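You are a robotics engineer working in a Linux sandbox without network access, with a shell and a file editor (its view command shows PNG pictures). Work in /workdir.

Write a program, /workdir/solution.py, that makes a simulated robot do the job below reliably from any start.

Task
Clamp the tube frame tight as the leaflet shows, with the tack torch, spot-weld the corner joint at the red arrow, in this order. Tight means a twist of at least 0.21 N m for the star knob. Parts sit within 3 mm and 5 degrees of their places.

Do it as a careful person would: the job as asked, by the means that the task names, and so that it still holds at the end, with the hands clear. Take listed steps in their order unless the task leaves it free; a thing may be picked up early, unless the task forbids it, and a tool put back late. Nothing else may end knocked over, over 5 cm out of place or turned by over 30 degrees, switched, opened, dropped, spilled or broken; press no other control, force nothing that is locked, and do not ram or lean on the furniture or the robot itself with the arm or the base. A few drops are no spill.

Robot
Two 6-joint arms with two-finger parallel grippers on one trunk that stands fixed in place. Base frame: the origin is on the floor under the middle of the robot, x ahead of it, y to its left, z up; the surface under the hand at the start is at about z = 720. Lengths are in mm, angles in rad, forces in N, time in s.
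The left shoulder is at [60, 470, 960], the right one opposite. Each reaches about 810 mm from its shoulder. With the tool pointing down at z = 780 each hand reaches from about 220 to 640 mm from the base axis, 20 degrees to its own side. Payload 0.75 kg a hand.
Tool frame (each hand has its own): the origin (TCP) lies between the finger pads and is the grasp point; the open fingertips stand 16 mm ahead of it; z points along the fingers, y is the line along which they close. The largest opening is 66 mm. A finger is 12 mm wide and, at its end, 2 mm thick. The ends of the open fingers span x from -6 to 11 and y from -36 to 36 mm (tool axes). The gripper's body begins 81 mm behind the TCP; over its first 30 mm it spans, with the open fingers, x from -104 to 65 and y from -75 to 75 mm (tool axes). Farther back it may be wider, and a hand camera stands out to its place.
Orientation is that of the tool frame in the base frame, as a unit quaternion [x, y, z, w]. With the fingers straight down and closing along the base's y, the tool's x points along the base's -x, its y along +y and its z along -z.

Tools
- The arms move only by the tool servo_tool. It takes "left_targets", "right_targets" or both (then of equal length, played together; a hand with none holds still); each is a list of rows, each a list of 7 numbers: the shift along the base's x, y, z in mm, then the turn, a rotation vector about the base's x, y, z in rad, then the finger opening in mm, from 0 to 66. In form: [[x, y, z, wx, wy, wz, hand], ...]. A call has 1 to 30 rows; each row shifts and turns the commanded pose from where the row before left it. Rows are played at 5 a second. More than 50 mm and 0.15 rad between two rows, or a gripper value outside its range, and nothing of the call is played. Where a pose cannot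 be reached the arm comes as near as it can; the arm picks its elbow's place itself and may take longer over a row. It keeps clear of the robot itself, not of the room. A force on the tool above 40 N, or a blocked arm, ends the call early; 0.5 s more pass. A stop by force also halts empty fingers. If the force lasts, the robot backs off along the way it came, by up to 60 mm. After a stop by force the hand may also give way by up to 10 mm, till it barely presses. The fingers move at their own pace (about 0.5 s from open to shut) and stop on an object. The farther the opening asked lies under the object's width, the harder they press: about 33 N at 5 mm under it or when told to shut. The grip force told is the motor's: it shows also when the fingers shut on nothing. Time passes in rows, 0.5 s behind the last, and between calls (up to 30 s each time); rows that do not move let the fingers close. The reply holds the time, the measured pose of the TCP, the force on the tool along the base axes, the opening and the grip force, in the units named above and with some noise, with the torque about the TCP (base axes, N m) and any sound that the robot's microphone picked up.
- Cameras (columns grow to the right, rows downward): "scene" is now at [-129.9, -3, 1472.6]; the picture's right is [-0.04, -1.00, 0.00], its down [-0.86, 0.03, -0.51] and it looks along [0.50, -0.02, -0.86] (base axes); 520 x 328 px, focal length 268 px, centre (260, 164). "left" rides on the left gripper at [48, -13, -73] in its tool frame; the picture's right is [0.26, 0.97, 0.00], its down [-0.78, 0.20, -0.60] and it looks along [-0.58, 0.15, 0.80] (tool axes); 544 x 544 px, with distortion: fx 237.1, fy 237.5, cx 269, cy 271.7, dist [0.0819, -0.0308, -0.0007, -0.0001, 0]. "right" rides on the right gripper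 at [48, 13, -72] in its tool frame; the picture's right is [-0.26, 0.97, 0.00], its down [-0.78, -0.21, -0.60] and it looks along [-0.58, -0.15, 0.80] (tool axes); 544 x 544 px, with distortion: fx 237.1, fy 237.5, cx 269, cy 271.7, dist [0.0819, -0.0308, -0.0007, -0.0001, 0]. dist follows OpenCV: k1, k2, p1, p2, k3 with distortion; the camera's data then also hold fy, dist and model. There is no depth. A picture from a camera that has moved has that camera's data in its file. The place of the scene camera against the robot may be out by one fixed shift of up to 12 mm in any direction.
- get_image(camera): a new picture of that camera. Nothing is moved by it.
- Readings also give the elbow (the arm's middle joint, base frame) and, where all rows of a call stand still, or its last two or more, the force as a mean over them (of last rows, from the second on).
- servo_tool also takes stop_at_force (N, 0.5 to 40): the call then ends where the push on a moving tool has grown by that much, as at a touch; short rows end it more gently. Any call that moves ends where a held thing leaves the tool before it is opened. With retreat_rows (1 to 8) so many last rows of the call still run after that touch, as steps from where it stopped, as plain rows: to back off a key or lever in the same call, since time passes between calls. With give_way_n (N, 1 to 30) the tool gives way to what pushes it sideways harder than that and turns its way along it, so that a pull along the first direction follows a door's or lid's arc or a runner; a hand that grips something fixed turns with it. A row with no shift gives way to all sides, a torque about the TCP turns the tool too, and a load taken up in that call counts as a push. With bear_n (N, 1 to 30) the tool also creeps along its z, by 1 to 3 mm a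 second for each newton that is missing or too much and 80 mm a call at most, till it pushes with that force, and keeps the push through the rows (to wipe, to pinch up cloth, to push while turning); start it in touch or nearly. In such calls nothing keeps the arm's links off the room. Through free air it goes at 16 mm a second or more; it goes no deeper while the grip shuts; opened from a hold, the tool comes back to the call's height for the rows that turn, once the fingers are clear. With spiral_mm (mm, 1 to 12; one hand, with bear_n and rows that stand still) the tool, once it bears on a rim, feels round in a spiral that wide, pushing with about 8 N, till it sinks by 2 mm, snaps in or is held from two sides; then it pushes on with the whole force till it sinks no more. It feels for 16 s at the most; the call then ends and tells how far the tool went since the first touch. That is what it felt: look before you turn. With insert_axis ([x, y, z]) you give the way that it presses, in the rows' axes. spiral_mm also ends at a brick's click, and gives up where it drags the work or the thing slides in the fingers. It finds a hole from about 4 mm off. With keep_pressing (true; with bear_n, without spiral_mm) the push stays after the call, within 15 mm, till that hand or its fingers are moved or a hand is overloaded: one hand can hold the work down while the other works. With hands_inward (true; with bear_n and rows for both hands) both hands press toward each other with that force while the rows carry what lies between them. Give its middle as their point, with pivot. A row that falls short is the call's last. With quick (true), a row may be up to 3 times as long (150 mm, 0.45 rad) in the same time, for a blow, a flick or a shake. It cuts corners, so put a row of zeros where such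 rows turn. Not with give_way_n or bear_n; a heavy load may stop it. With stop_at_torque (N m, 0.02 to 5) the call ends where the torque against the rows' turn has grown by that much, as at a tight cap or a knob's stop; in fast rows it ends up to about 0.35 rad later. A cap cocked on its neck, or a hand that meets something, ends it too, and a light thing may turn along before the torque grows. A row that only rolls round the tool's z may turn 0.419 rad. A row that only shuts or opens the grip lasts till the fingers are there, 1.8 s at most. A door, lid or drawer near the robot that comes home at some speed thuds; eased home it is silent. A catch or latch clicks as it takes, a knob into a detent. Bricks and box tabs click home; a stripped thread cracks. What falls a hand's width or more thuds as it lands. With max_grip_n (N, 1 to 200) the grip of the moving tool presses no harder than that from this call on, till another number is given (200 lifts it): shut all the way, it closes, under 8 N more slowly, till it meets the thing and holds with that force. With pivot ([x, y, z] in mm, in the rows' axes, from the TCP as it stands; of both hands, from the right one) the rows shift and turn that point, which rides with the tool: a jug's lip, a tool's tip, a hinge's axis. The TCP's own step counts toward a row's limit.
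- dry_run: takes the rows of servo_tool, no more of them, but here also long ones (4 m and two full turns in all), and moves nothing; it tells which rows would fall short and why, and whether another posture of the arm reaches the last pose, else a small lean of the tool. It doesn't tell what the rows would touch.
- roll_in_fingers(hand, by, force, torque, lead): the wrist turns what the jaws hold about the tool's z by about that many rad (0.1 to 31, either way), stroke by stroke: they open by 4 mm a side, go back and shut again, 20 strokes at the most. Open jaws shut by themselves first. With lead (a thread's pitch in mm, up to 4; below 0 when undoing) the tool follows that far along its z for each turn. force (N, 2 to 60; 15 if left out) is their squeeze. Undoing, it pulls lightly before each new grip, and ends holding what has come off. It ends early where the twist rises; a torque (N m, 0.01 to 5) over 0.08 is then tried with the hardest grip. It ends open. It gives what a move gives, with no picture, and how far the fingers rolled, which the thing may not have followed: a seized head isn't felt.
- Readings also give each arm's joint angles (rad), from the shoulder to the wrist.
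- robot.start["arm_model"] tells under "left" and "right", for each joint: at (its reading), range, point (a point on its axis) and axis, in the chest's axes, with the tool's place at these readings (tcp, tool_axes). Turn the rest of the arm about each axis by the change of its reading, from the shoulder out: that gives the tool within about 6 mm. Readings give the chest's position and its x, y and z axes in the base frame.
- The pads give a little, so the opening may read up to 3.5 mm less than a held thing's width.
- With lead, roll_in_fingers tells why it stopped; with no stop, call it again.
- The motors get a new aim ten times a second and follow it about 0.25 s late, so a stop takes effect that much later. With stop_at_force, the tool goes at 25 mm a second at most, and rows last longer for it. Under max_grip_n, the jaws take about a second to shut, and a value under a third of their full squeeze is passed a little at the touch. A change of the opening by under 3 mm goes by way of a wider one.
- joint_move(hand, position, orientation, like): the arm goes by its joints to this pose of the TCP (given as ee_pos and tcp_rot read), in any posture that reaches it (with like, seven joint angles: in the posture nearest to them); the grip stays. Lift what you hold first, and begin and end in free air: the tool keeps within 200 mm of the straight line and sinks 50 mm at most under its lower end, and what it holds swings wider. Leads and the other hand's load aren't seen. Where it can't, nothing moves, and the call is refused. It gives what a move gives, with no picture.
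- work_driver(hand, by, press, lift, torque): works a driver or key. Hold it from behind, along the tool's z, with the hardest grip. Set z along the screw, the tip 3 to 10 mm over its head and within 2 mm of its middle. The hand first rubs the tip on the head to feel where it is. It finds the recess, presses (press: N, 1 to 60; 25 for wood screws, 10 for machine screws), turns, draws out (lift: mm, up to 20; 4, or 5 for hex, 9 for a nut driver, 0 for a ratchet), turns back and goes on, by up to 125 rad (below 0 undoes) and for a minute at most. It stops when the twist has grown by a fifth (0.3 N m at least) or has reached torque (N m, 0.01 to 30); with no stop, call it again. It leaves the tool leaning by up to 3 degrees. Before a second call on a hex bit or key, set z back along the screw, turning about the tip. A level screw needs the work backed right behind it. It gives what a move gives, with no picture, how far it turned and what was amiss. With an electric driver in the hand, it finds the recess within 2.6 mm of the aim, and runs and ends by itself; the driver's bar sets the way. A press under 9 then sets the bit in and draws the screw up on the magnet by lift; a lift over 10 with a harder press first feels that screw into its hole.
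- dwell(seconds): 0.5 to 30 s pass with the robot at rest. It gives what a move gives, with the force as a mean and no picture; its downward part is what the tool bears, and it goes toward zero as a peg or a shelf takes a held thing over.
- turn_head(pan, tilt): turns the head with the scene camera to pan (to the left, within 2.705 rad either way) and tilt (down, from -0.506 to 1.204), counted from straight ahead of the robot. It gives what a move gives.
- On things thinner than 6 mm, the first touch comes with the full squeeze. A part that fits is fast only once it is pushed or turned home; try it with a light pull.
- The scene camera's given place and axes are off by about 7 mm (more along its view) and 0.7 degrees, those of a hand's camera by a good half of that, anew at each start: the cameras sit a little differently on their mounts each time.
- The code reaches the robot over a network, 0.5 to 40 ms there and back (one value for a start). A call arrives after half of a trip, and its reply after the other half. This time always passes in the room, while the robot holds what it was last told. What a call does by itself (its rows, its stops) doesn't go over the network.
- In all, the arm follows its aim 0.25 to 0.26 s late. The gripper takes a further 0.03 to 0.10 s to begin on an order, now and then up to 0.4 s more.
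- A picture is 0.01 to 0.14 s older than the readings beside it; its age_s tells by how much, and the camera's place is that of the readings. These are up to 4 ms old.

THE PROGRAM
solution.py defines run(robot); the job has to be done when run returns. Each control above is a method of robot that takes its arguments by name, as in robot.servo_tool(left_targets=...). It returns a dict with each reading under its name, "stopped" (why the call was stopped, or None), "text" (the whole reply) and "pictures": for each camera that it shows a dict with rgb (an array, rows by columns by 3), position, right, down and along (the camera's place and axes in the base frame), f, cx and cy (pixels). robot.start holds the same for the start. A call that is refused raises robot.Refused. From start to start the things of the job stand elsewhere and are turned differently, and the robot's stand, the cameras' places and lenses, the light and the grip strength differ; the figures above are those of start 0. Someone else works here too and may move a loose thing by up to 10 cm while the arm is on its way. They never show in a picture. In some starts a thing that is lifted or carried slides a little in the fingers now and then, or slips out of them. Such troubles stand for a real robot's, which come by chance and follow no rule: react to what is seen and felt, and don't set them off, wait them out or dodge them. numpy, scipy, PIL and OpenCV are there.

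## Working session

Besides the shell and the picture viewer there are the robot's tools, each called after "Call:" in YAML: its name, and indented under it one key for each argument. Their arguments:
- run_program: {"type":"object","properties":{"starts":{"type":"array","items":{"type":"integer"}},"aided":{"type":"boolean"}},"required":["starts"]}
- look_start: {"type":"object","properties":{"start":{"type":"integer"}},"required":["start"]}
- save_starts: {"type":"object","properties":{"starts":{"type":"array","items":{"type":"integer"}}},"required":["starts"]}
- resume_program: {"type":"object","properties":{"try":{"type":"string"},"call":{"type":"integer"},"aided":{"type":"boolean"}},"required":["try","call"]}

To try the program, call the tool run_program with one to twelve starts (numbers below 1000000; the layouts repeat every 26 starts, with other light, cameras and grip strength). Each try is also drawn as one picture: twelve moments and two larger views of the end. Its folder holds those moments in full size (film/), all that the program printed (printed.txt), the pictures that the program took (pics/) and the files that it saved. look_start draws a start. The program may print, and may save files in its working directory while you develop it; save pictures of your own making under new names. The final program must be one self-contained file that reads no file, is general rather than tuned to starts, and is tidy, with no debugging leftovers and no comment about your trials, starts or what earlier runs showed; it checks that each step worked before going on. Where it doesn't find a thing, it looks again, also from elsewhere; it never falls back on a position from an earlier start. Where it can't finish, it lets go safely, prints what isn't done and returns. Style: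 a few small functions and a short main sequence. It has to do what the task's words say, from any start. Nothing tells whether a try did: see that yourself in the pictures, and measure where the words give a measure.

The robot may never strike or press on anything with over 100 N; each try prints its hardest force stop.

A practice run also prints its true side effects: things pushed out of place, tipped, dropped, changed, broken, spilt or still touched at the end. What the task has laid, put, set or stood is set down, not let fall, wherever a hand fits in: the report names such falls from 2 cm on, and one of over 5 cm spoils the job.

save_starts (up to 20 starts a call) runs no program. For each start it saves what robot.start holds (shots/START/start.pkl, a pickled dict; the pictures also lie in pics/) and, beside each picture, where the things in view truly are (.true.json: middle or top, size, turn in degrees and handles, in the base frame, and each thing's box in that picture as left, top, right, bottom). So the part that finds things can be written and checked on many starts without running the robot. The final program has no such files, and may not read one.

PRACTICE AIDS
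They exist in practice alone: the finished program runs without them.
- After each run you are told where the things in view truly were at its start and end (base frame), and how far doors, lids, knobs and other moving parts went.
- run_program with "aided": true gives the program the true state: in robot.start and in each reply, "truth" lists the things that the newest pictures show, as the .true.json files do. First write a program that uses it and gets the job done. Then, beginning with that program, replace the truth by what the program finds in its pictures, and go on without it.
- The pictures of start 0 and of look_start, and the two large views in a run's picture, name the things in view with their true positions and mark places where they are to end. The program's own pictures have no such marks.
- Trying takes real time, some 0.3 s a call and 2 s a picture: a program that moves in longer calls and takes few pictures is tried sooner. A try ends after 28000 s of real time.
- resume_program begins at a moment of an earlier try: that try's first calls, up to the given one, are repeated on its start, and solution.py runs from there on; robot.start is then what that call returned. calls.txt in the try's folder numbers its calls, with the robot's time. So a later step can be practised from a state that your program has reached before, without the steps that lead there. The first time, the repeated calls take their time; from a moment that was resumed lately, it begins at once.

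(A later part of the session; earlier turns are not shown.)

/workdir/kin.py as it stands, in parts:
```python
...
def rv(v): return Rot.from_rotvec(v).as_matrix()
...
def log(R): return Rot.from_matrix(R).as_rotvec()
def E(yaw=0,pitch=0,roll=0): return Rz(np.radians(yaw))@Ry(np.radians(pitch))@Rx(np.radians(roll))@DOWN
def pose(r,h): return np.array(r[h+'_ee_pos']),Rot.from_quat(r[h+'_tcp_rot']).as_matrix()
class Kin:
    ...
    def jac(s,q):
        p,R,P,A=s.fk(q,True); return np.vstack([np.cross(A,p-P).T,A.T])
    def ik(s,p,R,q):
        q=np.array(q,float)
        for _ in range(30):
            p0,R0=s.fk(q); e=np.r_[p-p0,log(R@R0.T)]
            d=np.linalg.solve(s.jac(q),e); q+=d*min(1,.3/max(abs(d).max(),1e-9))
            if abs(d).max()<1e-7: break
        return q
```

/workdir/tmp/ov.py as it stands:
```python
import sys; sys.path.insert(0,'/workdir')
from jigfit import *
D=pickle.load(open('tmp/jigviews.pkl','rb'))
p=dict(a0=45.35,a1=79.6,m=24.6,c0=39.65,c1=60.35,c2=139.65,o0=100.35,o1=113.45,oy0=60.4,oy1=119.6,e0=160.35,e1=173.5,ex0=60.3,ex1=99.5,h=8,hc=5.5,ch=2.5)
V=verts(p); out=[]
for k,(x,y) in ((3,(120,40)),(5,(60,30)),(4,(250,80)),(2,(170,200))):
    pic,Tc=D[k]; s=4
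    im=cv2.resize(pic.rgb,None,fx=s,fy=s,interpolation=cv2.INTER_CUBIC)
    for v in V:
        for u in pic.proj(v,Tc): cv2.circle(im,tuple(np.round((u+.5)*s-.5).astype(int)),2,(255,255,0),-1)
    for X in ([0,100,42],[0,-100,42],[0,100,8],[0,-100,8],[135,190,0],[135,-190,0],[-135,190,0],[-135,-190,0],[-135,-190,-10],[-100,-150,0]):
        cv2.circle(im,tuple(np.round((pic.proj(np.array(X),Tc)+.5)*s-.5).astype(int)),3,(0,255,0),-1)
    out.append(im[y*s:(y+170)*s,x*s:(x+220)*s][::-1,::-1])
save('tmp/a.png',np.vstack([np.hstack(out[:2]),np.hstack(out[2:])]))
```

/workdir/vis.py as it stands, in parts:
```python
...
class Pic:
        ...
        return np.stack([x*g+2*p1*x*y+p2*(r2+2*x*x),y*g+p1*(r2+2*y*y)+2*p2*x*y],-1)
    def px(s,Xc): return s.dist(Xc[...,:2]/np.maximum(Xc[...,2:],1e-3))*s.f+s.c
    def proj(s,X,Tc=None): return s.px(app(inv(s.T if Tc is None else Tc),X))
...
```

View /workdir/tmp/a.png

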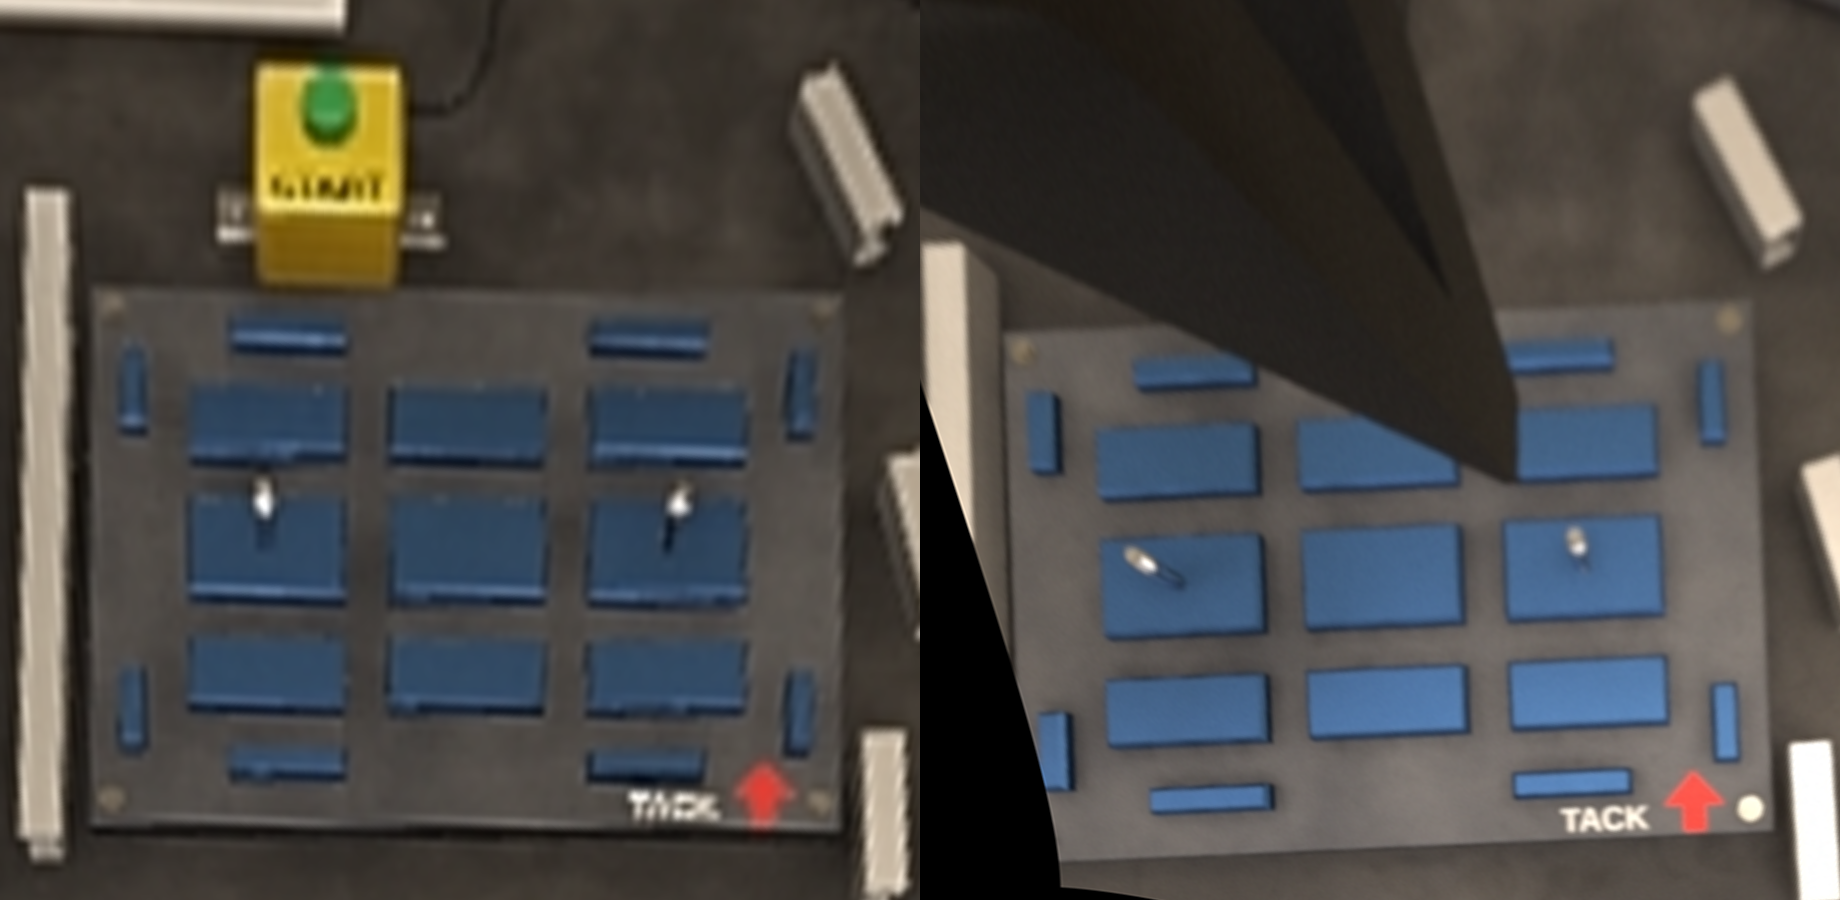

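```bash
cd /workdir; sed -i 's/((3,(120,40)),(5,(60,30)),(4,(250,80)),(2,(170,200)))/((2,(120,40)),(4,(60,30)),(3,(250,80)),(1,(100,200)))/' tmp/ov.py; python3 tmp/ov.py && echo ok
```

```text
Traceback (most recent call last):
  File "/workdir/tmp/ov.py", line 12, in <module>
    cv2.circle(im,tuple(np.round((pic.proj(np.array(X),Tc)+.5)*s-.5).astype(int)),3,(0,255,0),-1)
    ~~~~~~~~~~^^^^^^^^^^^^^^^^^^^^^^^^^^^^^^^^^^^^^^^^^^^^^^^^^^^^^^^^^^^^^^^^^^^^^^^^^^^^^^^^^^^
cv2.error: OpenCV(4.12.0) :-1: error: (-5:Bad argument) in function 'circle'
> Overload resolution failed:
>  - Can't parse 'center'. Sequence item with index 0 has a wrong type
>  - Can't parse 'center'. Sequence item with index 0 has a wrong type
```

View /workdir/tmp/a.png

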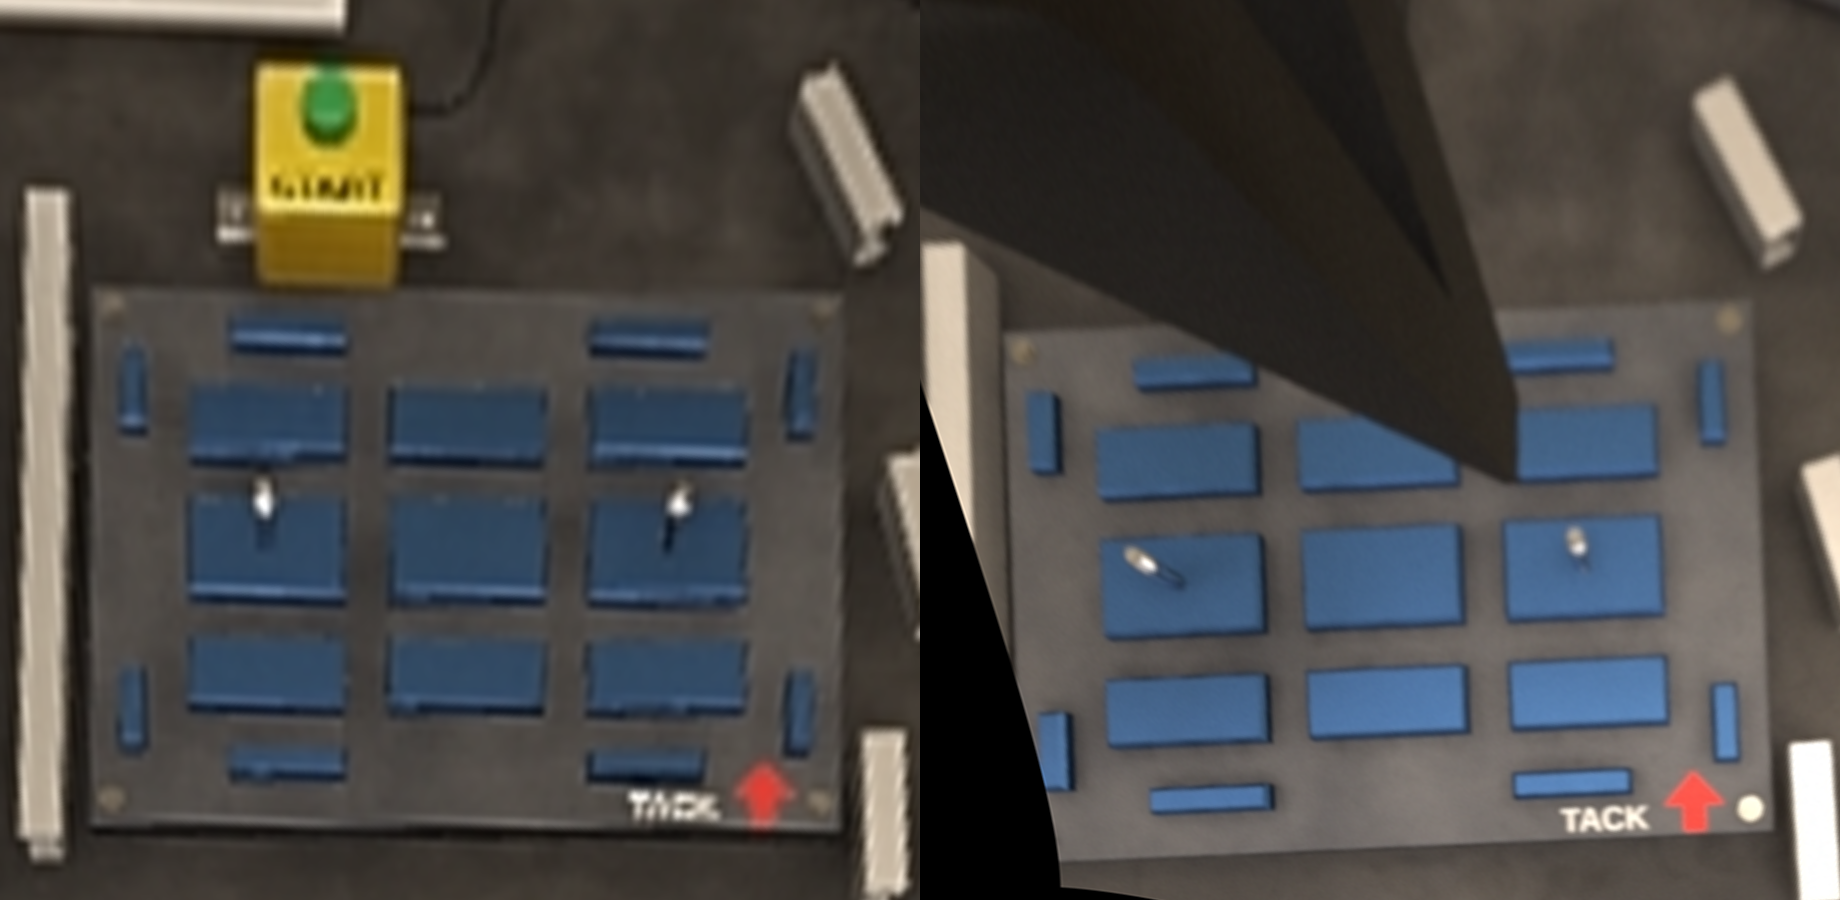

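```bash
cd /workdir; sed -i 's/return s.dist(Xc\[...,:2\]\/np.maximum(Xc\[...,2:\],1e-3))/return s.dist(Xc[...,:2]\/np.maximum(Xc[...,2:],1.))/' vis.py; rm tmp/a.png; python3 tmp/ov.py && python3 -c "
import cv2; a=cv2.imread('tmp/a.png'); cv2.imwrite('tmp/a.png',cv2.resize(a,None,fx=.8,fy=.8,interpolation=cv2.INTER_AREA))" && echo ok
```

```text
ok
```

View /workdir/tmp/a.png

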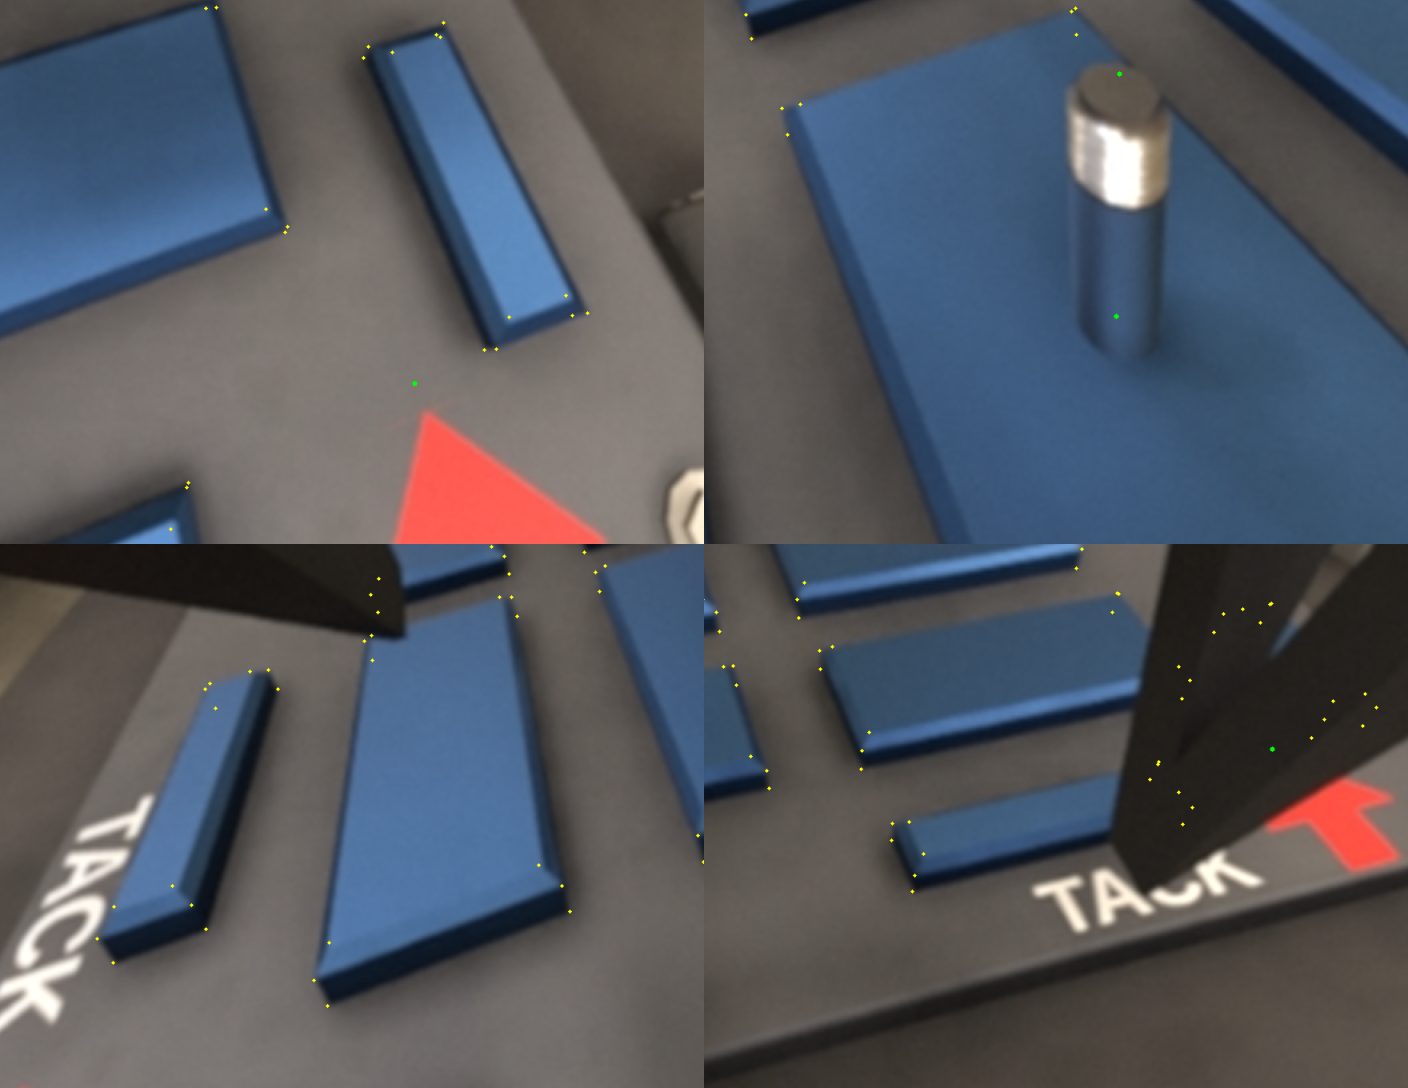

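```bash
cd /workdir; cat > solution.py <<'EOF'
import sys; sys.path.insert(0,'/workdir')
from kin import *
import pickle,time
LOG=[]
def run(robot):
    st=robot.start
    cmd={h:pose(st,h) for h in ('left','right')}
    K={h:Kin(st['arm_model'][h]) for h in cmd}
    grip={'left':66,'right':66}
    def go(h,p,R,g=None,pic=True,tag='',still=1,**kw):
        g=grip[h]=grip[h] if g is None else g
        p0,R0=cmd[h]; d=np.array(p)-p0; w=log(R@R0.T)
        n=int(max(np.linalg.norm(d)/40,np.linalg.norm(w)/.14))+1
        rows=[[*(d/n),*(w/n),g]]*n+[[0]*6+[g]]*still
        r=robot.servo_tool(**{h+'_targets':[list(map(float,x)) for x in rows]},**kw)
        cmd[h]=(np.array(p,float),R)
        pm,Rm=pose(r,h)
        im=robot.get_image(camera=h) if pic else None
        if 'reach' in r['text']: print('REACH',h,p)
        LOG.append((h,np.array(p),R,r,im,tag))
        return r
    def wr(h,p,R): return np.linalg.norm(np.array(p)-200*R[:,2]-[60,470 if h=='left' else -470,960])
    go('left',[300,400,950],E(0,0),pic=False)
    rs=np.random.default_rng(1)
    for h,sg in (('right',-1),('left',1)):
        k=0
        while k<30:
            yaw=-sg*rs.uniform(-100,200); pit=rs.uniform(-30,30); rol=rs.uniform(-15,15)
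            R=E(yaw,pit,rol); p=np.array([rs.uniform(330,560),-60+sg*rs.uniform(-60,220),rs.uniform(830,930)])
            if wr(h,p,R)>590: continue
            a=R@[-.58,sg*.15,.8]; c=p+R@[48,-sg*13,-72]; t=c+a*(730-c[2])/a[2]
            if a[2]>-.5 or abs(t[0]-465)>110 or abs(t[1]+60)>150: continue
            pc,Rc=cmd[h]
            if np.linalg.norm(log(R@Rc.T))>1.6: continue
            if max(wr(h,pc+(p-pc)*u,rv(log(R@Rc.T)*u)@Rc) for u in np.linspace(0,1,10))>595: continue
            go(h,p,R,tag='cal',g=[66,0,20,40][k%4],still=2); k+=1
        go(h,[380,sg*150,900],cmd[h][1],pic=False)
        go(h,[380,sg*150,900],E(-sg*45),pic=False)
        if h=='right':
            p=np.array([430.,-130,820]); go(h,p,E(0),66,pic=False)
            for ax in (0,2,1):
                for s in [1.5]*8+[-1.5]*12+[1.5]*4:
                    p[ax]+=s; go(h,p,E(0),pic=(ax==0 and p[0]%3<1),tag='step%d'%ax,still=0)
        go(h,[300,sg*400,1000],E(),66,pic=False)
    pickle.dump(LOG,open('log.pkl','wb'))
EOF
```

```text
(no output)
```

Call:
run_program:
  starts: [0,26]

```text
start 0: the program ran to its end; ended at 204 s after 200 calls; force stops 0; side effects: none; picture: runs/006_start0/film.png
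truly, at the start (base frame, mm): long tube middle [479.0, 152.0, 730.0], turned 0.0 degrees; long tube middle [469.0, 204.0, 730.0], turned 4.0 degrees; cross tube middle [406.0, 263.0, 730.0], turned 4.0 degrees; cross tube middle [585.0, 275.0, 730.0], turned 0.0 degrees; cross tube middle [447.0, 366.0, 730.0], turned 3.0 degrees; cross tube middle [662.0, 390.0, 730.0], turned 83.0 degrees; short tube middle [334.0, -269.0, 730.0], turned 1.0 degrees; short tube middle [342.0, -353.0, 730.0], turned 107.0 degrees; short tube middle [473.0, -289.0, 730.0], turned 14.0 degrees; short tube middle [440.0, -355.0, 730.0], turned 2.0 degrees; short tube middle [663.0, -250.0, 730.0], turned 25.0 degrees; short tube middle [603.0, -348.0, 730.0], turned -128.0 degrees; clamp bar middle [435.0, 453.0, 725.0], turned 15.0 degrees; star knob middle [410.0, -424.0, 730.0], turned -166.0 degrees; star knob middle [384.0, -504.0, 730.0], turned 120.0 degrees; tack torch middle [497.0, -480.0, 800.0], turned 180.0 degrees
truly, at the end (base frame, mm): long tube middle [479.0, 152.0, 730.0], turned 0.0 degrees; long tube middle [469.0, 204.0, 730.0], turned 4.0 degrees; cross tube middle [406.0, 263.0, 730.0], turned 4.0 degrees; cross tube middle [585.0, 275.0, 730.0], turned 0.0 degrees; cross tube middle [447.0, 366.0, 730.0], turned 3.0 degrees; cross tube middle [662.0, 390.0, 730.0], turned 83.0 degrees; short tube middle [334.0, -269.0, 730.0], turned 1.0 degrees; short tube middle [342.0, -353.0, 730.0], turned 107.0 degrees; short tube middle [473.0, -289.0, 730.0], turned 14.0 degrees; short tube middle [440.0, -355.0, 730.0], turned 2.0 degrees; short tube middle [663.0, -250.0, 730.0], turned 25.0 degrees; short tube middle [603.0, -348.0, 730.0], turned -128.0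 degrees; clamp bar middle [435.0, 453.0, 725.0], turned 15.0 degrees; star knob middle [410.0, -424.0, 730.0], turned -166.0 degrees; star knob middle [384.0, -504.0, 730.0], turned 120.0 degrees; tack torch middle [497.0, -480.0, 800.0], turned 180.0 degrees

start 26: the program ran to its end; ended at 202 s after 200 calls; force stops 0; side effects: none; picture: runs/006_start26/film.png
truly, at the start (base frame, mm): long tube middle [479.0, 152.0, 730.0], turned 0.0 degrees; long tube middle [469.0, 204.0, 730.0], turned 4.0 degrees; cross tube middle [406.0, 263.0, 730.0], turned 4.0 degrees; cross tube middle [585.0, 275.0, 730.0], turned 0.0 degrees; cross tube middle [447.0, 366.0, 730.0], turned 3.0 degrees; cross tube middle [662.0, 390.0, 730.0], turned 83.0 degrees; short tube middle [334.0, -269.0, 730.0], turned 1.0 degrees; short tube middle [342.0, -353.0, 730.0], turned 107.0 degrees; short tube middle [473.0, -289.0, 730.0], turned 14.0 degrees; short tube middle [440.0, -355.0, 730.0], turned 2.0 degrees; short tube middle [663.0, -250.0, 730.0], turned 25.0 degrees; short tube middle [603.0, -348.0, 730.0], turned -128.0 degrees; clamp bar middle [435.0, 453.0, 725.0], turned 15.0 degrees; star knob middle [410.0, -424.0, 730.0], turned -166.0 degrees; star knob middle [384.0, -504.0, 730.0], turned 120.0 degrees; tack torch middle [497.0, -480.0, 800.0], turned 180.0 degrees
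truly, at the end (base frame, mm): long tube middle [479.0, 152.0, 730.0], turned 0.0 degrees; long tube middle [469.0, 204.0, 730.0], turned 4.0 degrees; cross tube middle [406.0, 263.0, 730.0], turned 4.0 degrees; cross tube middle [585.0, 275.0, 730.0], turned 0.0 degrees; cross tube middle [447.0, 366.0, 730.0], turned 3.0 degrees; cross tube middle [662.0, 390.0, 730.0], turned 83.0 degrees; short tube middle [334.0, -269.0, 730.0], turned 1.0 degrees; short tube middle [342.0, -353.0, 730.0], turned 107.0 degrees; short tube middle [473.0, -289.0, 730.0], turned 14.0 degrees; short tube middle [440.0, -355.0, 730.0], turned 2.0 degrees; short tube middle [663.0, -250.0, 730.0], turned 25.0 degrees; short tube middle [603.0, -348.0, 730.0], turned -128.0 degrees; clamp bar middle [435.0, 453.0, 725.0], turned 15.0 degrees; star knob middle [410.0, -424.0, 730.0], turned -166.0 degrees; star knob middle [384.0, -504.0, 730.0], turned 120.0 degrees; tack torch middle [497.0, -480.0, 800.0], turned 180.0 degrees
```

```bash
cd /workdir; cat runs/006_start0/printed.txt; cat > tmp/fr.py <<'EOF'
import sys; sys.path.insert(0,'/workdir')
from kin import *
import pickle
np.set_printoptions(precision=1,suppress=True,linewidth=220)
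for run,st in (('006_start0',0),('006_start26',0)):
    s=pickle.load(open(f'shots/{st}/start.pkl','rb'))
    L=pickle.load(open(f'runs/{run}/log.pkl','rb'))
    for H in ('right','left'):
        K=Kin(s['arm_model'][H]); A=[];B=[]
        for h,p,R,r,im,tag in L:
            if h!=H: continue
            q=np.array(r[h+'_joint angles'])[[0,1,3,4,5,6]]
            pm,Rm=pose(r,h); qm=K.ik(pm,Rm,q); qc=K.ik(p,R,q)
            tau=K.jac(qm).T@np.r_[np.array(r[h+'_ft_force'])/1000,r[h+'_ft_torque']]
            A.append(qc-qm);B.append(tau)
            if st==0 and run=='006_start0' and tag in('step0','step2'): print(tag,p,pm-p,1000*(qc-qm),np.round(tau*10,0),r[h+'_ft_force'])
        A=np.array(A);B=np.array(B)
        for j in range(6):
            c=np.polyfit(A[:,j],B[:,j],1); print(H,j,'range mrad',np.percentile(A[:,j],[2,20,50,80,98])*1000,'kp %.1f off %.2f res %.3f'%(c[0],c[1],np.std(B[:,j]-np.polyval(c,A[:,j]))))
EOF
python3 tmp/fr.py
```

```text
step0 [ 431.5 -130.   820. ] [-6.7 -4.   3. ] [ -0.9  28.7 -42.6  -6.4  13.6   8.1] [-1. 14. 46.  0. 30.  0.] [-10.3, -9.6, 1.5]
step0 [ 433. -130.  820.] [-5.6 -3.8  2.3] [ -0.2  27.4 -42.8  -5.   19.4   4.2] [-4.  8. 40. -0. 28.  1.] [-9.7, -9.7, 2.3]
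step0 [ 434.5 -130.   820. ] [-5.2 -3.6  2.3] [  0.2  27.9 -43.8  -5.2  22.7   2.6] [-0. 14. 46.  1. 28.  1.] [-11.1, -10.0, 0.9]
step0 [ 436. -130.  820.] [-5.  -3.9  2.2] [  0.4  29.  -46.2  -3.7  25.5   2.1] [-1. 16. 45. -0. 26.  0.] [-10.6, -9.8, 0.2]
step0 [ 437.5 -130.   820. ] [-4.2 -2.9  1.9] [ -0.   24.6 -39.2  -3.7  22.9   1.7] [ 3. 16. 47.  2. 28.  1.] [-12.0, -9.8, 0.4]
step0 [ 439. -130.  820.] [-4.9 -1.9  1.5] [ -2.4  23.6 -38.8  -3.7  23.5  -0.7] [ 2. 10. 43.  2. 27.  1.] [-11.5, -9.6, 1.5]
step0 [ 440.5 -130.   820. ] [-5.1 -1.9  1.5] [ -2.6  24.1 -39.9  -3.7  24.1  -0.9] [ 2. 10. 45.  1. 28.  0.] [-12.1, -10.3, 1.8]
step0 [ 442. -130.  820.] [-5.4 -1.9  1. ] [ -3.   24.2 -41.8  -3.7  26.   -1.3] [ 3. 11. 45.  1. 28. -0.] [-12.0, -10.1, 1.4]
step0 [ 440.5 -130.   820. ] [-3.4 -2.3  1.1] [  0.2  20.3 -34.2  -3.7  22.2   1.9] [ 4.  3. 27.  2. 17.  0.] [-8.2, -6.2, 1.6]
step0 [ 439. -130.  820.] [-1.9 -2.3  1. ] [  2.2  16.5 -27.3  -3.7  19.2   3.9] [-0. -9. -9.  0. -4.  0.] [1.2, 1.0, 1.3]
step0 [ 437.5 -130.   820. ] [-0.5 -2.4  0.9] [  4.2  13.1 -21.4  -3.7  16.6   5.8] [ -4. -13. -15.  -1.  -6.  -0.] [3.0, 1.7, 1.7]
step0 [ 436. -130.  820.] [ 0.  -3.2 -0.3] [  6.5   9.  -18.   -5.   13.   10.7] [  0. -21. -27.   0. -10.  -0.] [5.1, 4.5, 2.8]
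step0 [ 434.5 -130.   820. ] [-0.9 -3.9 -2.1] [  6.2   6.  -19.2  -4.7  11.5  10.3] [ -0. -15. -27.  -0. -13.  -0.] [5.8, 5.1, 1.4]
step0 [ 433. -130.  820.] [-1.7 -4.7 -4.6] [  5.7   2.8 -22.6  -2.8  14.    9. ] [  1. -13. -29.   0. -15.  -0.] [6.7, 6.2, 0.6]
step0 [ 431.5 -130.   820. ] [-1.8 -4.8 -6.1] [  5.6  -1.  -21.   -2.7  13.4   8.9] [  0. -11. -32.   0. -18.  -0.] [7.9, 7.2, -0.2]
step0 [ 430. -130.  820.] [-2.7 -5.2 -8.1] [  5.4  -6.  -19.3  -3.9   9.5   9.3] [  0. -10. -35.   0. -21.  -0.] [8.8, 8.1, -0.8]
step0 [ 428.5 -130.   820. ] [ -3.   -6.4 -10.2] [  6.7  -8.2 -23.2  -3.8  12.8  10.6] [ -2.  -4. -36.  -1. -23.  -0.] [10.2, 8.7, -2.6]
step0 [ 427. -130.  820.] [ -3.6  -6.1 -11.6] [  6.  -12.5 -20.4  -5.2  10.1  10.5] [ -4.  -9. -43.  -2. -26.  -0.] [11.5, 9.3, -1.9]
step0 [ 425.5 -130.   820. ] [ -5.3  -7.5 -14.6] [  5.1 -13.7 -29.9  -3.6  16.6   6.9] [ -4.  -0. -44.  -1. -30.   0.] [12.9, 10.9, -4.5]
step0 [ 424. -130.  820.] [ -5.4  -7.8 -13.7] [  5.4 -11.4 -30.9  -3.6  15.3   7.2] [  1.  -5. -45.   0. -29.   0.] [11.9, 11.2, -3.4]
step0 [ 425.5 -130.   820. ] [ -7.   -7.8 -13.6] [  3.2  -7.6 -37.7  -3.6  18.3   5. ] [-0. 20.  2.  0. -7.  0.] [2.0, 1.8, -5.3]
step0 [ 427. -130.  820.] [ -7.1  -6.9 -12.6] [  2.4  -4.8 -39.   -5.4  20.9   5. ] [ 0. 27. 25.  0.  6.  0.] [-3.4, -3.0, -4.7]
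step0 [ 428.5 -130.   820. ] [ -7.4  -6.3 -10.9] [  1.2  -0.5 -40.4  -5.5  20.9   3.8] [ 5. 23. 23.  2.  6.  0.] [-4.3, -2.5, -4.0]
step0 [ 430. -130.  820.] [ -7.4  -6.5 -10.1] [  1.5   3.1 -44.2  -5.6  23.8   4.2] [ 1. 28. 29.  1.  8.  0.] [-4.7, -3.9, -4.5]
step2 [ 430.  -130.   821.5] [ -7.2  -6.6 -11.3] [  2.    1.  -44.6  -5.6  26.4   4.7] [ 2. 18. 14.  1.  1.  0.] [-2.0, -1.2, -3.7]
step2 [ 430. -130.  823.] [ -7.5  -6.9 -12. ] [  1.4  -1.3 -42.9  -3.8  22.8   3.2] [ 3. 27. 24.  2.  5.  0.] [-3.5, -2.3, -5.0]
step2 [ 430.  -130.   824.5] [ -7.2  -6.8 -12.4] [  2.2  -3.7 -40.   -5.2  20.8   4.6] [-1. 26. 24. -0.  5.  0.] [-3.2, -3.2, -4.6]
step2 [ 430. -130.  826.] [ -5.3  -5.3 -10.9] [  2.   -5.8 -30.2  -3.8  17.4   3.8] [ 4. 27. 29.  2.  9.  1.] [-5.3, -3.7, -4.2]
step2 [ 430.  -130.   827.5] [ -5.3  -5.3 -12. ] [  2.   -7.4 -31.1  -3.8  20.    3.8] [-1. 24. 20. -0.  3. -0.] [-2.4, -2.4, -4.6]
step2 [ 430. -130.  829.] [ -5.7  -5.7 -13.6] [  2.  -10.  -32.4  -3.7  21.    3.7] [ 0. 21.  4.  1. -8.  1.] [1.2, 1.4, -5.5]
step2 [ 430.  -130.   830.5] [ -6.   -6.1 -14.8] [  2.2 -12.  -33.   -3.6  20.8   3.8] [ 2. 23.  5.  1. -8.  0.] [1.0, 1.7, -5.9]
step2 [ 430. -130.  832.] [ -6.   -6.  -16.1] [  2.  -14.2 -33.7  -3.6  23.7   3.7] [  1.  11. -16.   0. -18.   0.] [5.6, 5.4, -5.0]
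step2 [ 430.  -130.   830.5] [ -5.6  -6.3 -14.2] [  3.  -11.5 -31.7  -3.5  19.    4.6] [  4.  21.  -1.   2. -11.   0.] [2.1, 3.2, -6.1]
step2 [ 430. -130.  829.] [ -5.5  -6.3 -12.4] [  3.7  -8.1 -31.4  -5.2  16.6   6.1] [  7.  13.  -8.   3. -12.   0.] [3.3, 4.9, -4.2]
step2 [ 430.  -130.   827.5] [ -5.4  -6.2 -10.8] [  3.7  -6.  -29.3  -5.2  12.4   6.1] [  2.   5. -13.   1. -10.   0.] [4.6, 4.7, -2.2]
step2 [ 430. -130.  826.] [-4.6 -5.6 -9.3] [  4.   -3.2 -28.8  -5.5  14.9   6.5] [ -2.  -2. -22.  -0. -14.   0.] [6.7, 5.6, -1.4]
step2 [ 430.  -130.   824.5] [-4.2 -5.3 -8. ] [  4.2  -1.  -28.2  -5.6  14.8   6.8] [  1.  -9. -33.   1. -19.   0.] [8.2, 7.9, -0.8]
step2 [ 430. -130.  823.] [-4.2 -5.  -6.4] [  2.6   2.8 -29.3  -2.6  15.1   3.8] [ -1.  -4. -27.   0. -16.  -0.] [7.4, 6.5, -1.2]
step2 [ 430.  -130.   821.5] [-4.  -4.8 -5. ] [  3.2   5.  -28.2  -4.3  13.1   5.2] [ -0.  -0. -15.   0.  -9.  -0.] [4.7, 4.2, -1.1]
step2 [ 430. -130.  820.] [-3.7 -4.6 -3.5] [  2.8   7.2 -26.7  -2.8  10.9   4.1] [  2.  -6. -14.   1.  -6.   0.] [3.1, 3.5, 0.6]
step2 [ 430.  -130.   818.5] [-2.9 -4.2 -1.9] [  3.9   9.7 -25.4  -4.6  11.3   6. ] [ 2. -5. -9.  1. -2.  0.] [1.9, 2.3, 0.9]
step2 [ 430. -130.  817.] [-2.4 -3.7 -0.5] [  3.9  11.6 -23.7  -4.7  10.5   6.1] [ 1. -7. -6.  0.  1.  0.] [0.9, 1.0, 1.7]
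step2 [ 430.  -130.   815.5] [-1.9 -3.3  0.8] [  3.5  14.4 -24.1  -3.4  12.4   5.1] [ -1. -14. -18.  -0.  -6.   0.] [3.6, 3.1, 2.1]
step2 [ 430. -130.  814.] [-1.8 -3.1  1.9] [  3.4  17.3 -25.5  -3.5  13.7   5. ] [ -1. -19. -24.   0.  -8.   0.] [4.4, 3.9, 2.9]
step2 [ 430.  -130.   815.5] [-2.  -3.   0.2] [  2.9  14.7 -27.   -3.5  17.8   4.6] [ -1. -14. -15.  -0.  -6.   0.] [2.5, 2.0, 1.9]
step2 [ 430. -130.  817.] [-2.2 -3.2 -1.4] [  3.5  12.1 -28.   -5.   20.    5.9] [ 0.  2.  9. -0.  4. -0.] [-2.8, -2.6, 0.1]
step2 [ 430.  -130.   818.5] [-2.5 -3.4 -2.9] [  3.4   9.  -27.8  -4.9  20.1   5.7] [-6.  0.  2. -2. -1. -0.] [0.0, -1.8, -0.4]
step2 [ 430. -130.  820.] [-3.1 -3.9 -4.2] [  2.6   6.7 -28.4  -3.1  18.8   4.1] [-1.  8. 16. -0.  6.  0.] [-3.6, -3.5, -0.9]
right 0 range mrad [-3.6  0.6  3.4  6.   9.4] kp -47.5 off 0.23 res 0.370
right 1 range mrad [-42.1 -12.    1.9  17.3  28.7] kp 5.6 off 0.53 res 1.358
right 2 range mrad [-44.6 -37.8 -26.1  -5.9  33. ] kp -61.3 off -1.07 res 3.072
right 3 range mrad [-25.7 -12.4  -4.8  -3.6  -2.6] kp -1.8 off 0.00 res 0.149
right 4 range mrad [-50.6  -9.3  13.2  20.8  25.5] kp 20.1 off -0.10 res 2.072
right 5 range mrad [-2.9  3.2  6.  10.5 28.2] kp -0.4 off 0.01 res 0.033
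left 0 range mrad [-4.   3.3  6.9 10.6 13.5] kp -57.5 off 0.30 res 0.728
left 1 range mrad [-49.7 -29.6  -8.6   5.5  22.3] kp 28.9 off 1.23 res 1.517
left 2 range mrad [-33.5 -10.3  10.2  25.1  47.3] kp -30.3 off 0.41 res 4.839
left 3 range mrad [-31.7 -24.3 -16.2  -9.6  11.1] kp -3.9 off -0.05 res 0.198
left 4 range mrad [-66.9 -52.1 -22.7  -3.9  16.7] kp -4.2 off 0.02 res 3.504
left 5 range mrad [-5.3  3.8 12.8 19.9 30.7] kp 0.2 off -0.00 res 0.034
right 0 range mrad [-3.1 -0.1  1.8  5.   7.5] kp -48.1 off 0.18 res 0.432
right 1 range mrad [-39.2 -19.6  -6.7  11.5  19.7] kp -1.8 off 0.57 res 1.365
right 2 range mrad [-36.2 -31.7 -21.5   0.4  20.8] kp -81.5 off -1.34 res 3.056
right 3 range mrad [-20.5 -10.7  -4.8  -3.5  -1.3] kp -4.2 off -0.05 res 0.153
right 4 range mrad [-39.2  -8.    9.1  16.5  19.6] kp 27.5 off -0.14 res 2.071
right 5 range mrad [-1.9  0.5  2.6  7.7 19.6] kp -0.2 off -0.01 res 0.033
left 0 range mrad [-3.7  5.1  9.3 11.3 14.9] kp -36.0 off 0.22 res 0.758
left 1 range mrad [-46.4 -27.2  -9.9  16.1  23.4] kp 18.0 off 0.78 res 1.612
left 2 range mrad [-27.1 -16.4   9.2  31.2  55.7] kp -25.2 off 0.09 res 4.753
left 3 range mrad [-37.8 -29.6 -21.3 -13.2  13.5] kp -5.1 off -0.05 res 0.210
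left 4 range mrad [-80.1 -58.1 -23.5  -1.9  13.1] kp -7.4 off -0.17 res 3.444
left 5 range mrad [-6.1  2.4 15.6 25.1 30.4] kp 0.8 off 0.00 res 0.033
```

```bash
cd /workdir; cat > tmp/fr.py <<'EOF'
import sys; sys.path.insert(0,'/workdir')
from kin import *
import pickle
import matplotlib
EOF
python3 tmp/fr.py 2>&1 | tail -1
cat > tmp/fr.py <<'EOF'
import sys; sys.path.insert(0,'/workdir')
from kin import *
import pickle
np.set_printoptions(precision=0,suppress=True,linewidth=220)
s=pickle.load(open(f'shots/0/start.pkl','rb'))
L=pickle.load(open(f'runs/006_start26/log.pkl','rb'))
K=Kin(s['arm_model']['right']); q0=None
for h,p,R,r,im,tag in L:
    if tag.startswith('step'):
        q=np.array(r[h+'_joint angles'])[[0,1,3,4,5,6]]
        qc=K.ik(p,R,q)
        if q0 is None: q0=qc
        print(tag,r['t'],'cmd',*['%4.0f'%v for v in (qc-q0)*1000],' act',*['%4.0f'%v for v in (q-q0)*1000],' err',*['%4.0f'%v for v in (qc-q)*1000],r[h+'_ee_pos'],r[h+'_ft_force'])
EOF
python3 tmp/fr.py | head -48
```

```text
ModuleNotFoundError: No module named 'matplotlib'
step0 78.7 cmd    0    0    0    0    0    0  act   -1  -18   33    2  -12   -2  err    1   18  -33   -2   12    2 [426.8, -134.2, 819.9] [-10.5, -9.5, 1.9]
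step0 79.4 cmd   -2    4   -7   -0    3   -2  act   -1  -17   28    2  -12   -2  err   -1   20  -35   -2   15   -0 [428.4, -133.2, 820.5] [-11.4, -8.6, 0.8]
step0 80.1 cmd   -4    7  -13   -0    6   -4  act   -3  -13   22    2  -11   -3  err   -1   20  -35   -2   17   -1 [429.6, -132.8, 820.4] [-11.2, -9.9, 0.6]
step0 80.8 cmd   -6   11  -20   -0    9   -6  act   -6   -8   14    2   -9   -9  err    0   18  -34   -2   18    3 [432.1, -133.5, 820.1] [-11.0, -10.5, 0.2]
step0 81.5 cmd   -8   14  -27   -0   13   -8  act   -8   -4    8    2   -7   -9  err    0   18  -35   -2   19    1 [433.0, -132.9, 820.0] [-11.5, -9.9, 0.5]
step0 82.2 cmd  -10   18  -34   -0   16  -10  act  -10   -1   -0    2   -2  -10  err    0   19  -34   -2   17    0 [434.6, -133.1, 820.4] [-11.1, -9.7, 1.3]
step0 82.9 cmd  -12   22  -41   -0   19  -12  act  -11    3   -6    2    0  -12  err   -1   18  -35   -2   19    0 [435.8, -132.6, 819.8] [-12.8, -8.9, 0.6]
step0 83.6 cmd  -14   25  -48   -0   22  -14  act  -13    6  -14    2    5  -16  err   -1   19  -34   -2   17    2 [437.7, -133.2, 820.3] [-11.9, -9.7, 0.9]
step0 84.3 cmd  -12   22  -41   -0   19  -12  act  -13    6  -14    2    7  -16  err    1   15  -27   -2   12    4 [437.8, -133.2, 820.1] [-4.5, -3.0, 3.3]
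step0 85.1 cmd  -10   18  -34   -0   16  -10  act  -13    8  -14    2    7  -16  err    3   10  -20   -2    8    6 [437.6, -133.1, 820.0] [2.8, 3.2, 3.2]
step0 85.8 cmd   -8   14  -27   -0   13   -8  act  -13    8   -6    2    2  -14  err    5    6  -21   -2   10    6 [435.9, -134.2, 817.9] [4.2, 4.0, 2.5]
step0 86.5 cmd   -6   11  -20   -0    9   -6  act  -13    8   -2    4    2  -14  err    7    2  -18   -4    7    8 [434.7, -134.5, 816.8] [7.2, 4.6, 1.9]
step0 87.2 cmd   -4    7  -13   -0    6   -4  act  -10    8    7    4   -4  -10  err    6   -1  -20   -4   10    6 [432.3, -134.8, 814.6] [7.0, 5.3, 0.5]
step0 87.9 cmd   -2    4   -7   -0    3   -2  act   -8    8   14    4   -5   -9  err    6   -5  -21   -4    8    7 [430.4, -135.4, 812.9] [8.4, 6.5, -0.8]
step0 88.6 cmd   -0    0    0    0    0   -0  act   -4    6   19    4   -9   -7  err    4   -6  -19   -4    9    7 [428.3, -135.1, 811.5] [9.0, 6.6, 0.0]
step0 89.3 cmd    2   -4    7    0   -3    2  act   -3    6   26    4  -12   -5  err    5  -10  -19   -4    9    7 [426.5, -135.8, 809.4] [6.9, 5.2, -1.0]
step0 90.0 cmd    4   -7   13    0   -6    4  act   -1    6   35    4  -16   -2  err    5  -13  -22   -4    9    6 [424.3, -136.2, 807.6] [11.1, 9.6, -2.4]
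step0 90.8 cmd    6  -10   20    0   -9    6  act    1    6   42    4  -19    0  err    5  -17  -22   -4    9    6 [422.2, -137.1, 805.5] [12.0, 9.7, -3.6]
step0 91.5 cmd    8  -14   26    0  -12    8  act    3    6   47    4  -21    2  err    5  -20  -21   -4    8    6 [420.7, -136.8, 804.8] [11.8, 10.6, -4.2]
step0 92.2 cmd   10  -17   33    0  -15   10  act    6    4   54    4  -25    4  err    4  -22  -21   -4    9    6 [418.6, -137.2, 804.1] [12.4, 10.8, -4.5]
step0 92.9 cmd    8  -14   26    0  -12    8  act    6    3   54    4  -25    5  err    2  -17  -28   -4   12    3 [418.5, -137.2, 804.3] [1.0, 0.8, -5.0]
step0 93.6 cmd    6  -10   20    0   -9    6  act    6    3   52    4  -25    5  err    0  -14  -32   -4   15    1 [419.4, -136.5, 805.0] [-3.3, -2.5, -5.3]
step0 94.3 cmd    4   -7   13    0   -6    4  act    6    3   48    4  -25    5  err   -2  -10  -35   -4   18   -1 [420.1, -135.8, 805.8] [-3.8, -3.1, -4.8]
step0 95.0 cmd    2   -4    7    0   -3    2  act    3    3   38    4  -19    2  err   -1   -7  -31   -4   16   -0 [423.2, -135.1, 809.0] [-5.3, -4.4, -3.2]
step2 95.7 cmd    2   -6    6    0    0    2  act    3    3   36    4  -16    2  err   -1   -9  -30   -4   16   -0 [423.1, -135.2, 809.3] [-5.3, -2.8, -3.7]
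step2 96.5 cmd    2   -8    4    0    4    2  act    3    3   36    4  -14    2  err   -1  -12  -31   -4   18   -0 [422.9, -135.5, 809.2] [-3.7, -1.7, -4.0]
step2 97.2 cmd    2  -11    3   -0    7    2  act    1    1   33    4  -11    0  err    1  -12  -30   -4   18    2 [423.8, -135.5, 810.2] [-4.5, -3.0, -2.8]
step2 97.9 cmd    2  -13    2   -0   11    2  act    1    1   33    4   -7    0  err    1  -14  -31   -4   18    2 [423.5, -135.8, 810.5] [-1.7, -1.1, -5.6]
step2 98.6 cmd    2  -15    1   -0   14    2  act    1    1   33    4   -4    0  err    1  -17  -32   -4   18    2 [422.9, -136.2, 810.7] [-2.4, -2.2, -4.9]
step2 99.3 cmd    2  -18   -0   -0   18    2  act    1    1   29    4    2    0  err    1  -19  -29   -4   16    2 [423.3, -136.2, 811.9] [-2.0, -2.3, -6.0]
step2 100.0 cmd    2  -20   -1   -0   22    2  act    1    1   28    4    7    0  err    1  -21  -29   -4   14    2 [423.1, -136.4, 812.5] [-1.5, -0.6, -5.5]
step2 100.7 cmd    2  -22   -3   -0   25    2  act    1    1   26    4   10    0  err    1  -24  -29   -4   15    2 [422.8, -136.7, 812.9] [0.1, 0.2, -7.1]
step2 101.4 cmd    2  -20   -1   -0   22    2  act    1   -1   26    4   10    0  err    1  -19  -27   -4   11    2 [422.8, -136.5, 813.2] [4.7, 5.0, -4.8]
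step2 102.1 cmd    2  -18   -0   -0   18    2  act    1   -1   26    4   10    0  err    1  -17  -26   -4    8    2 [423.0, -136.4, 813.4] [4.8, 5.5, -3.5]
step2 102.8 cmd    2  -15    1   -0   14    2  act    1   -1   26    4    9    0  err    1  -15  -25   -4    5    2 [423.3, -136.2, 813.5] [3.8, 3.9, -2.8]
step2 103.6 cmd    2  -13    2   -0   11    2  act    1   -1   26    4    2    0  err    1  -12  -24   -4    9    2 [424.2, -135.4, 813.7] [7.5, 6.0, -2.7]
step2 104.3 cmd    2  -11    3   -0    7    2  act    1   -1   26    4    0    0  err    1  -10  -23   -4    7    2 [424.7, -135.0, 813.8] [8.2, 6.4, -2.0]
step2 105.0 cmd    2   -8    4    0    4    2  act    1   -3   26    4   -4    0  err    1   -6  -21   -4    8    2 [424.9, -134.8, 813.5] [3.8, 3.1, -1.0]
step2 105.7 cmd    2   -6    6    0    0    2  act    1   -3   28    4  -11    0  err    1   -3  -22   -4   11    2 [425.4, -134.1, 813.4] [6.1, 7.7, -0.6]
step2 106.4 cmd    2   -4    7    0   -3    2  act    1   -3   29    4  -12    0  err    1   -1  -22   -4    9    2 [425.6, -133.9, 813.1] [8.0, 6.6, -0.2]
step2 107.1 cmd    2   -1    8    0   -7    2  act    1   -3   29    4  -16    0  err    1    2  -21   -4    9    2 [425.8, -133.7, 813.1] [7.3, 5.4, -0.3]
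step2 107.8 cmd    2    1    9    0  -10    2  act    1   -3   29    4  -18    0  err    1    4  -20   -4    8    2 [425.9, -133.6, 813.0] [4.4, 3.3, 0.5]
step2 108.5 cmd    2    4   10    0  -13    2  act    1   -3   31    4  -23    0  err    1    6  -21   -4    9    2 [426.8, -133.2, 812.7] [5.3, 5.9, 0.8]
step2 109.3 cmd    2    6   11    0  -17    2  act    1   -3   33    4  -26    0  err    1    9  -22   -4    9    2 [427.0, -133.0, 812.3] [5.5, 5.1, 1.6]
step2 110.0 cmd    2    4   10    0  -13    2  act    1   -3   33    4  -26    0  err    1    6  -23   -4   12    2 [427.0, -133.1, 812.2] [2.3, 1.8, 0.8]
step2 110.7 cmd    2    1    9    0  -10    2  act    1   -3   33    4  -26    0  err    1    4  -24   -4   16    2 [426.9, -133.2, 812.2] [2.3, 1.5, -0.4]
step2 111.4 cmd    2   -1    8    0   -7    2  act    1   -3   33    4  -25    0  err    1    2  -25   -4   18    2 [426.6, -133.5, 812.2] [0.8, 1.9, -1.8]
step2 112.1 cmd    2   -4    7    0   -3    2  act    1   -3   33    4  -19    0  err    1   -1  -26   -4   16    2 [425.7, -134.2, 812.3] [-3.3, -2.6, -1.9]Exception ignored on flushing sys.stdout:
BrokenPipeError: [Errno 32] Broken pipe
```

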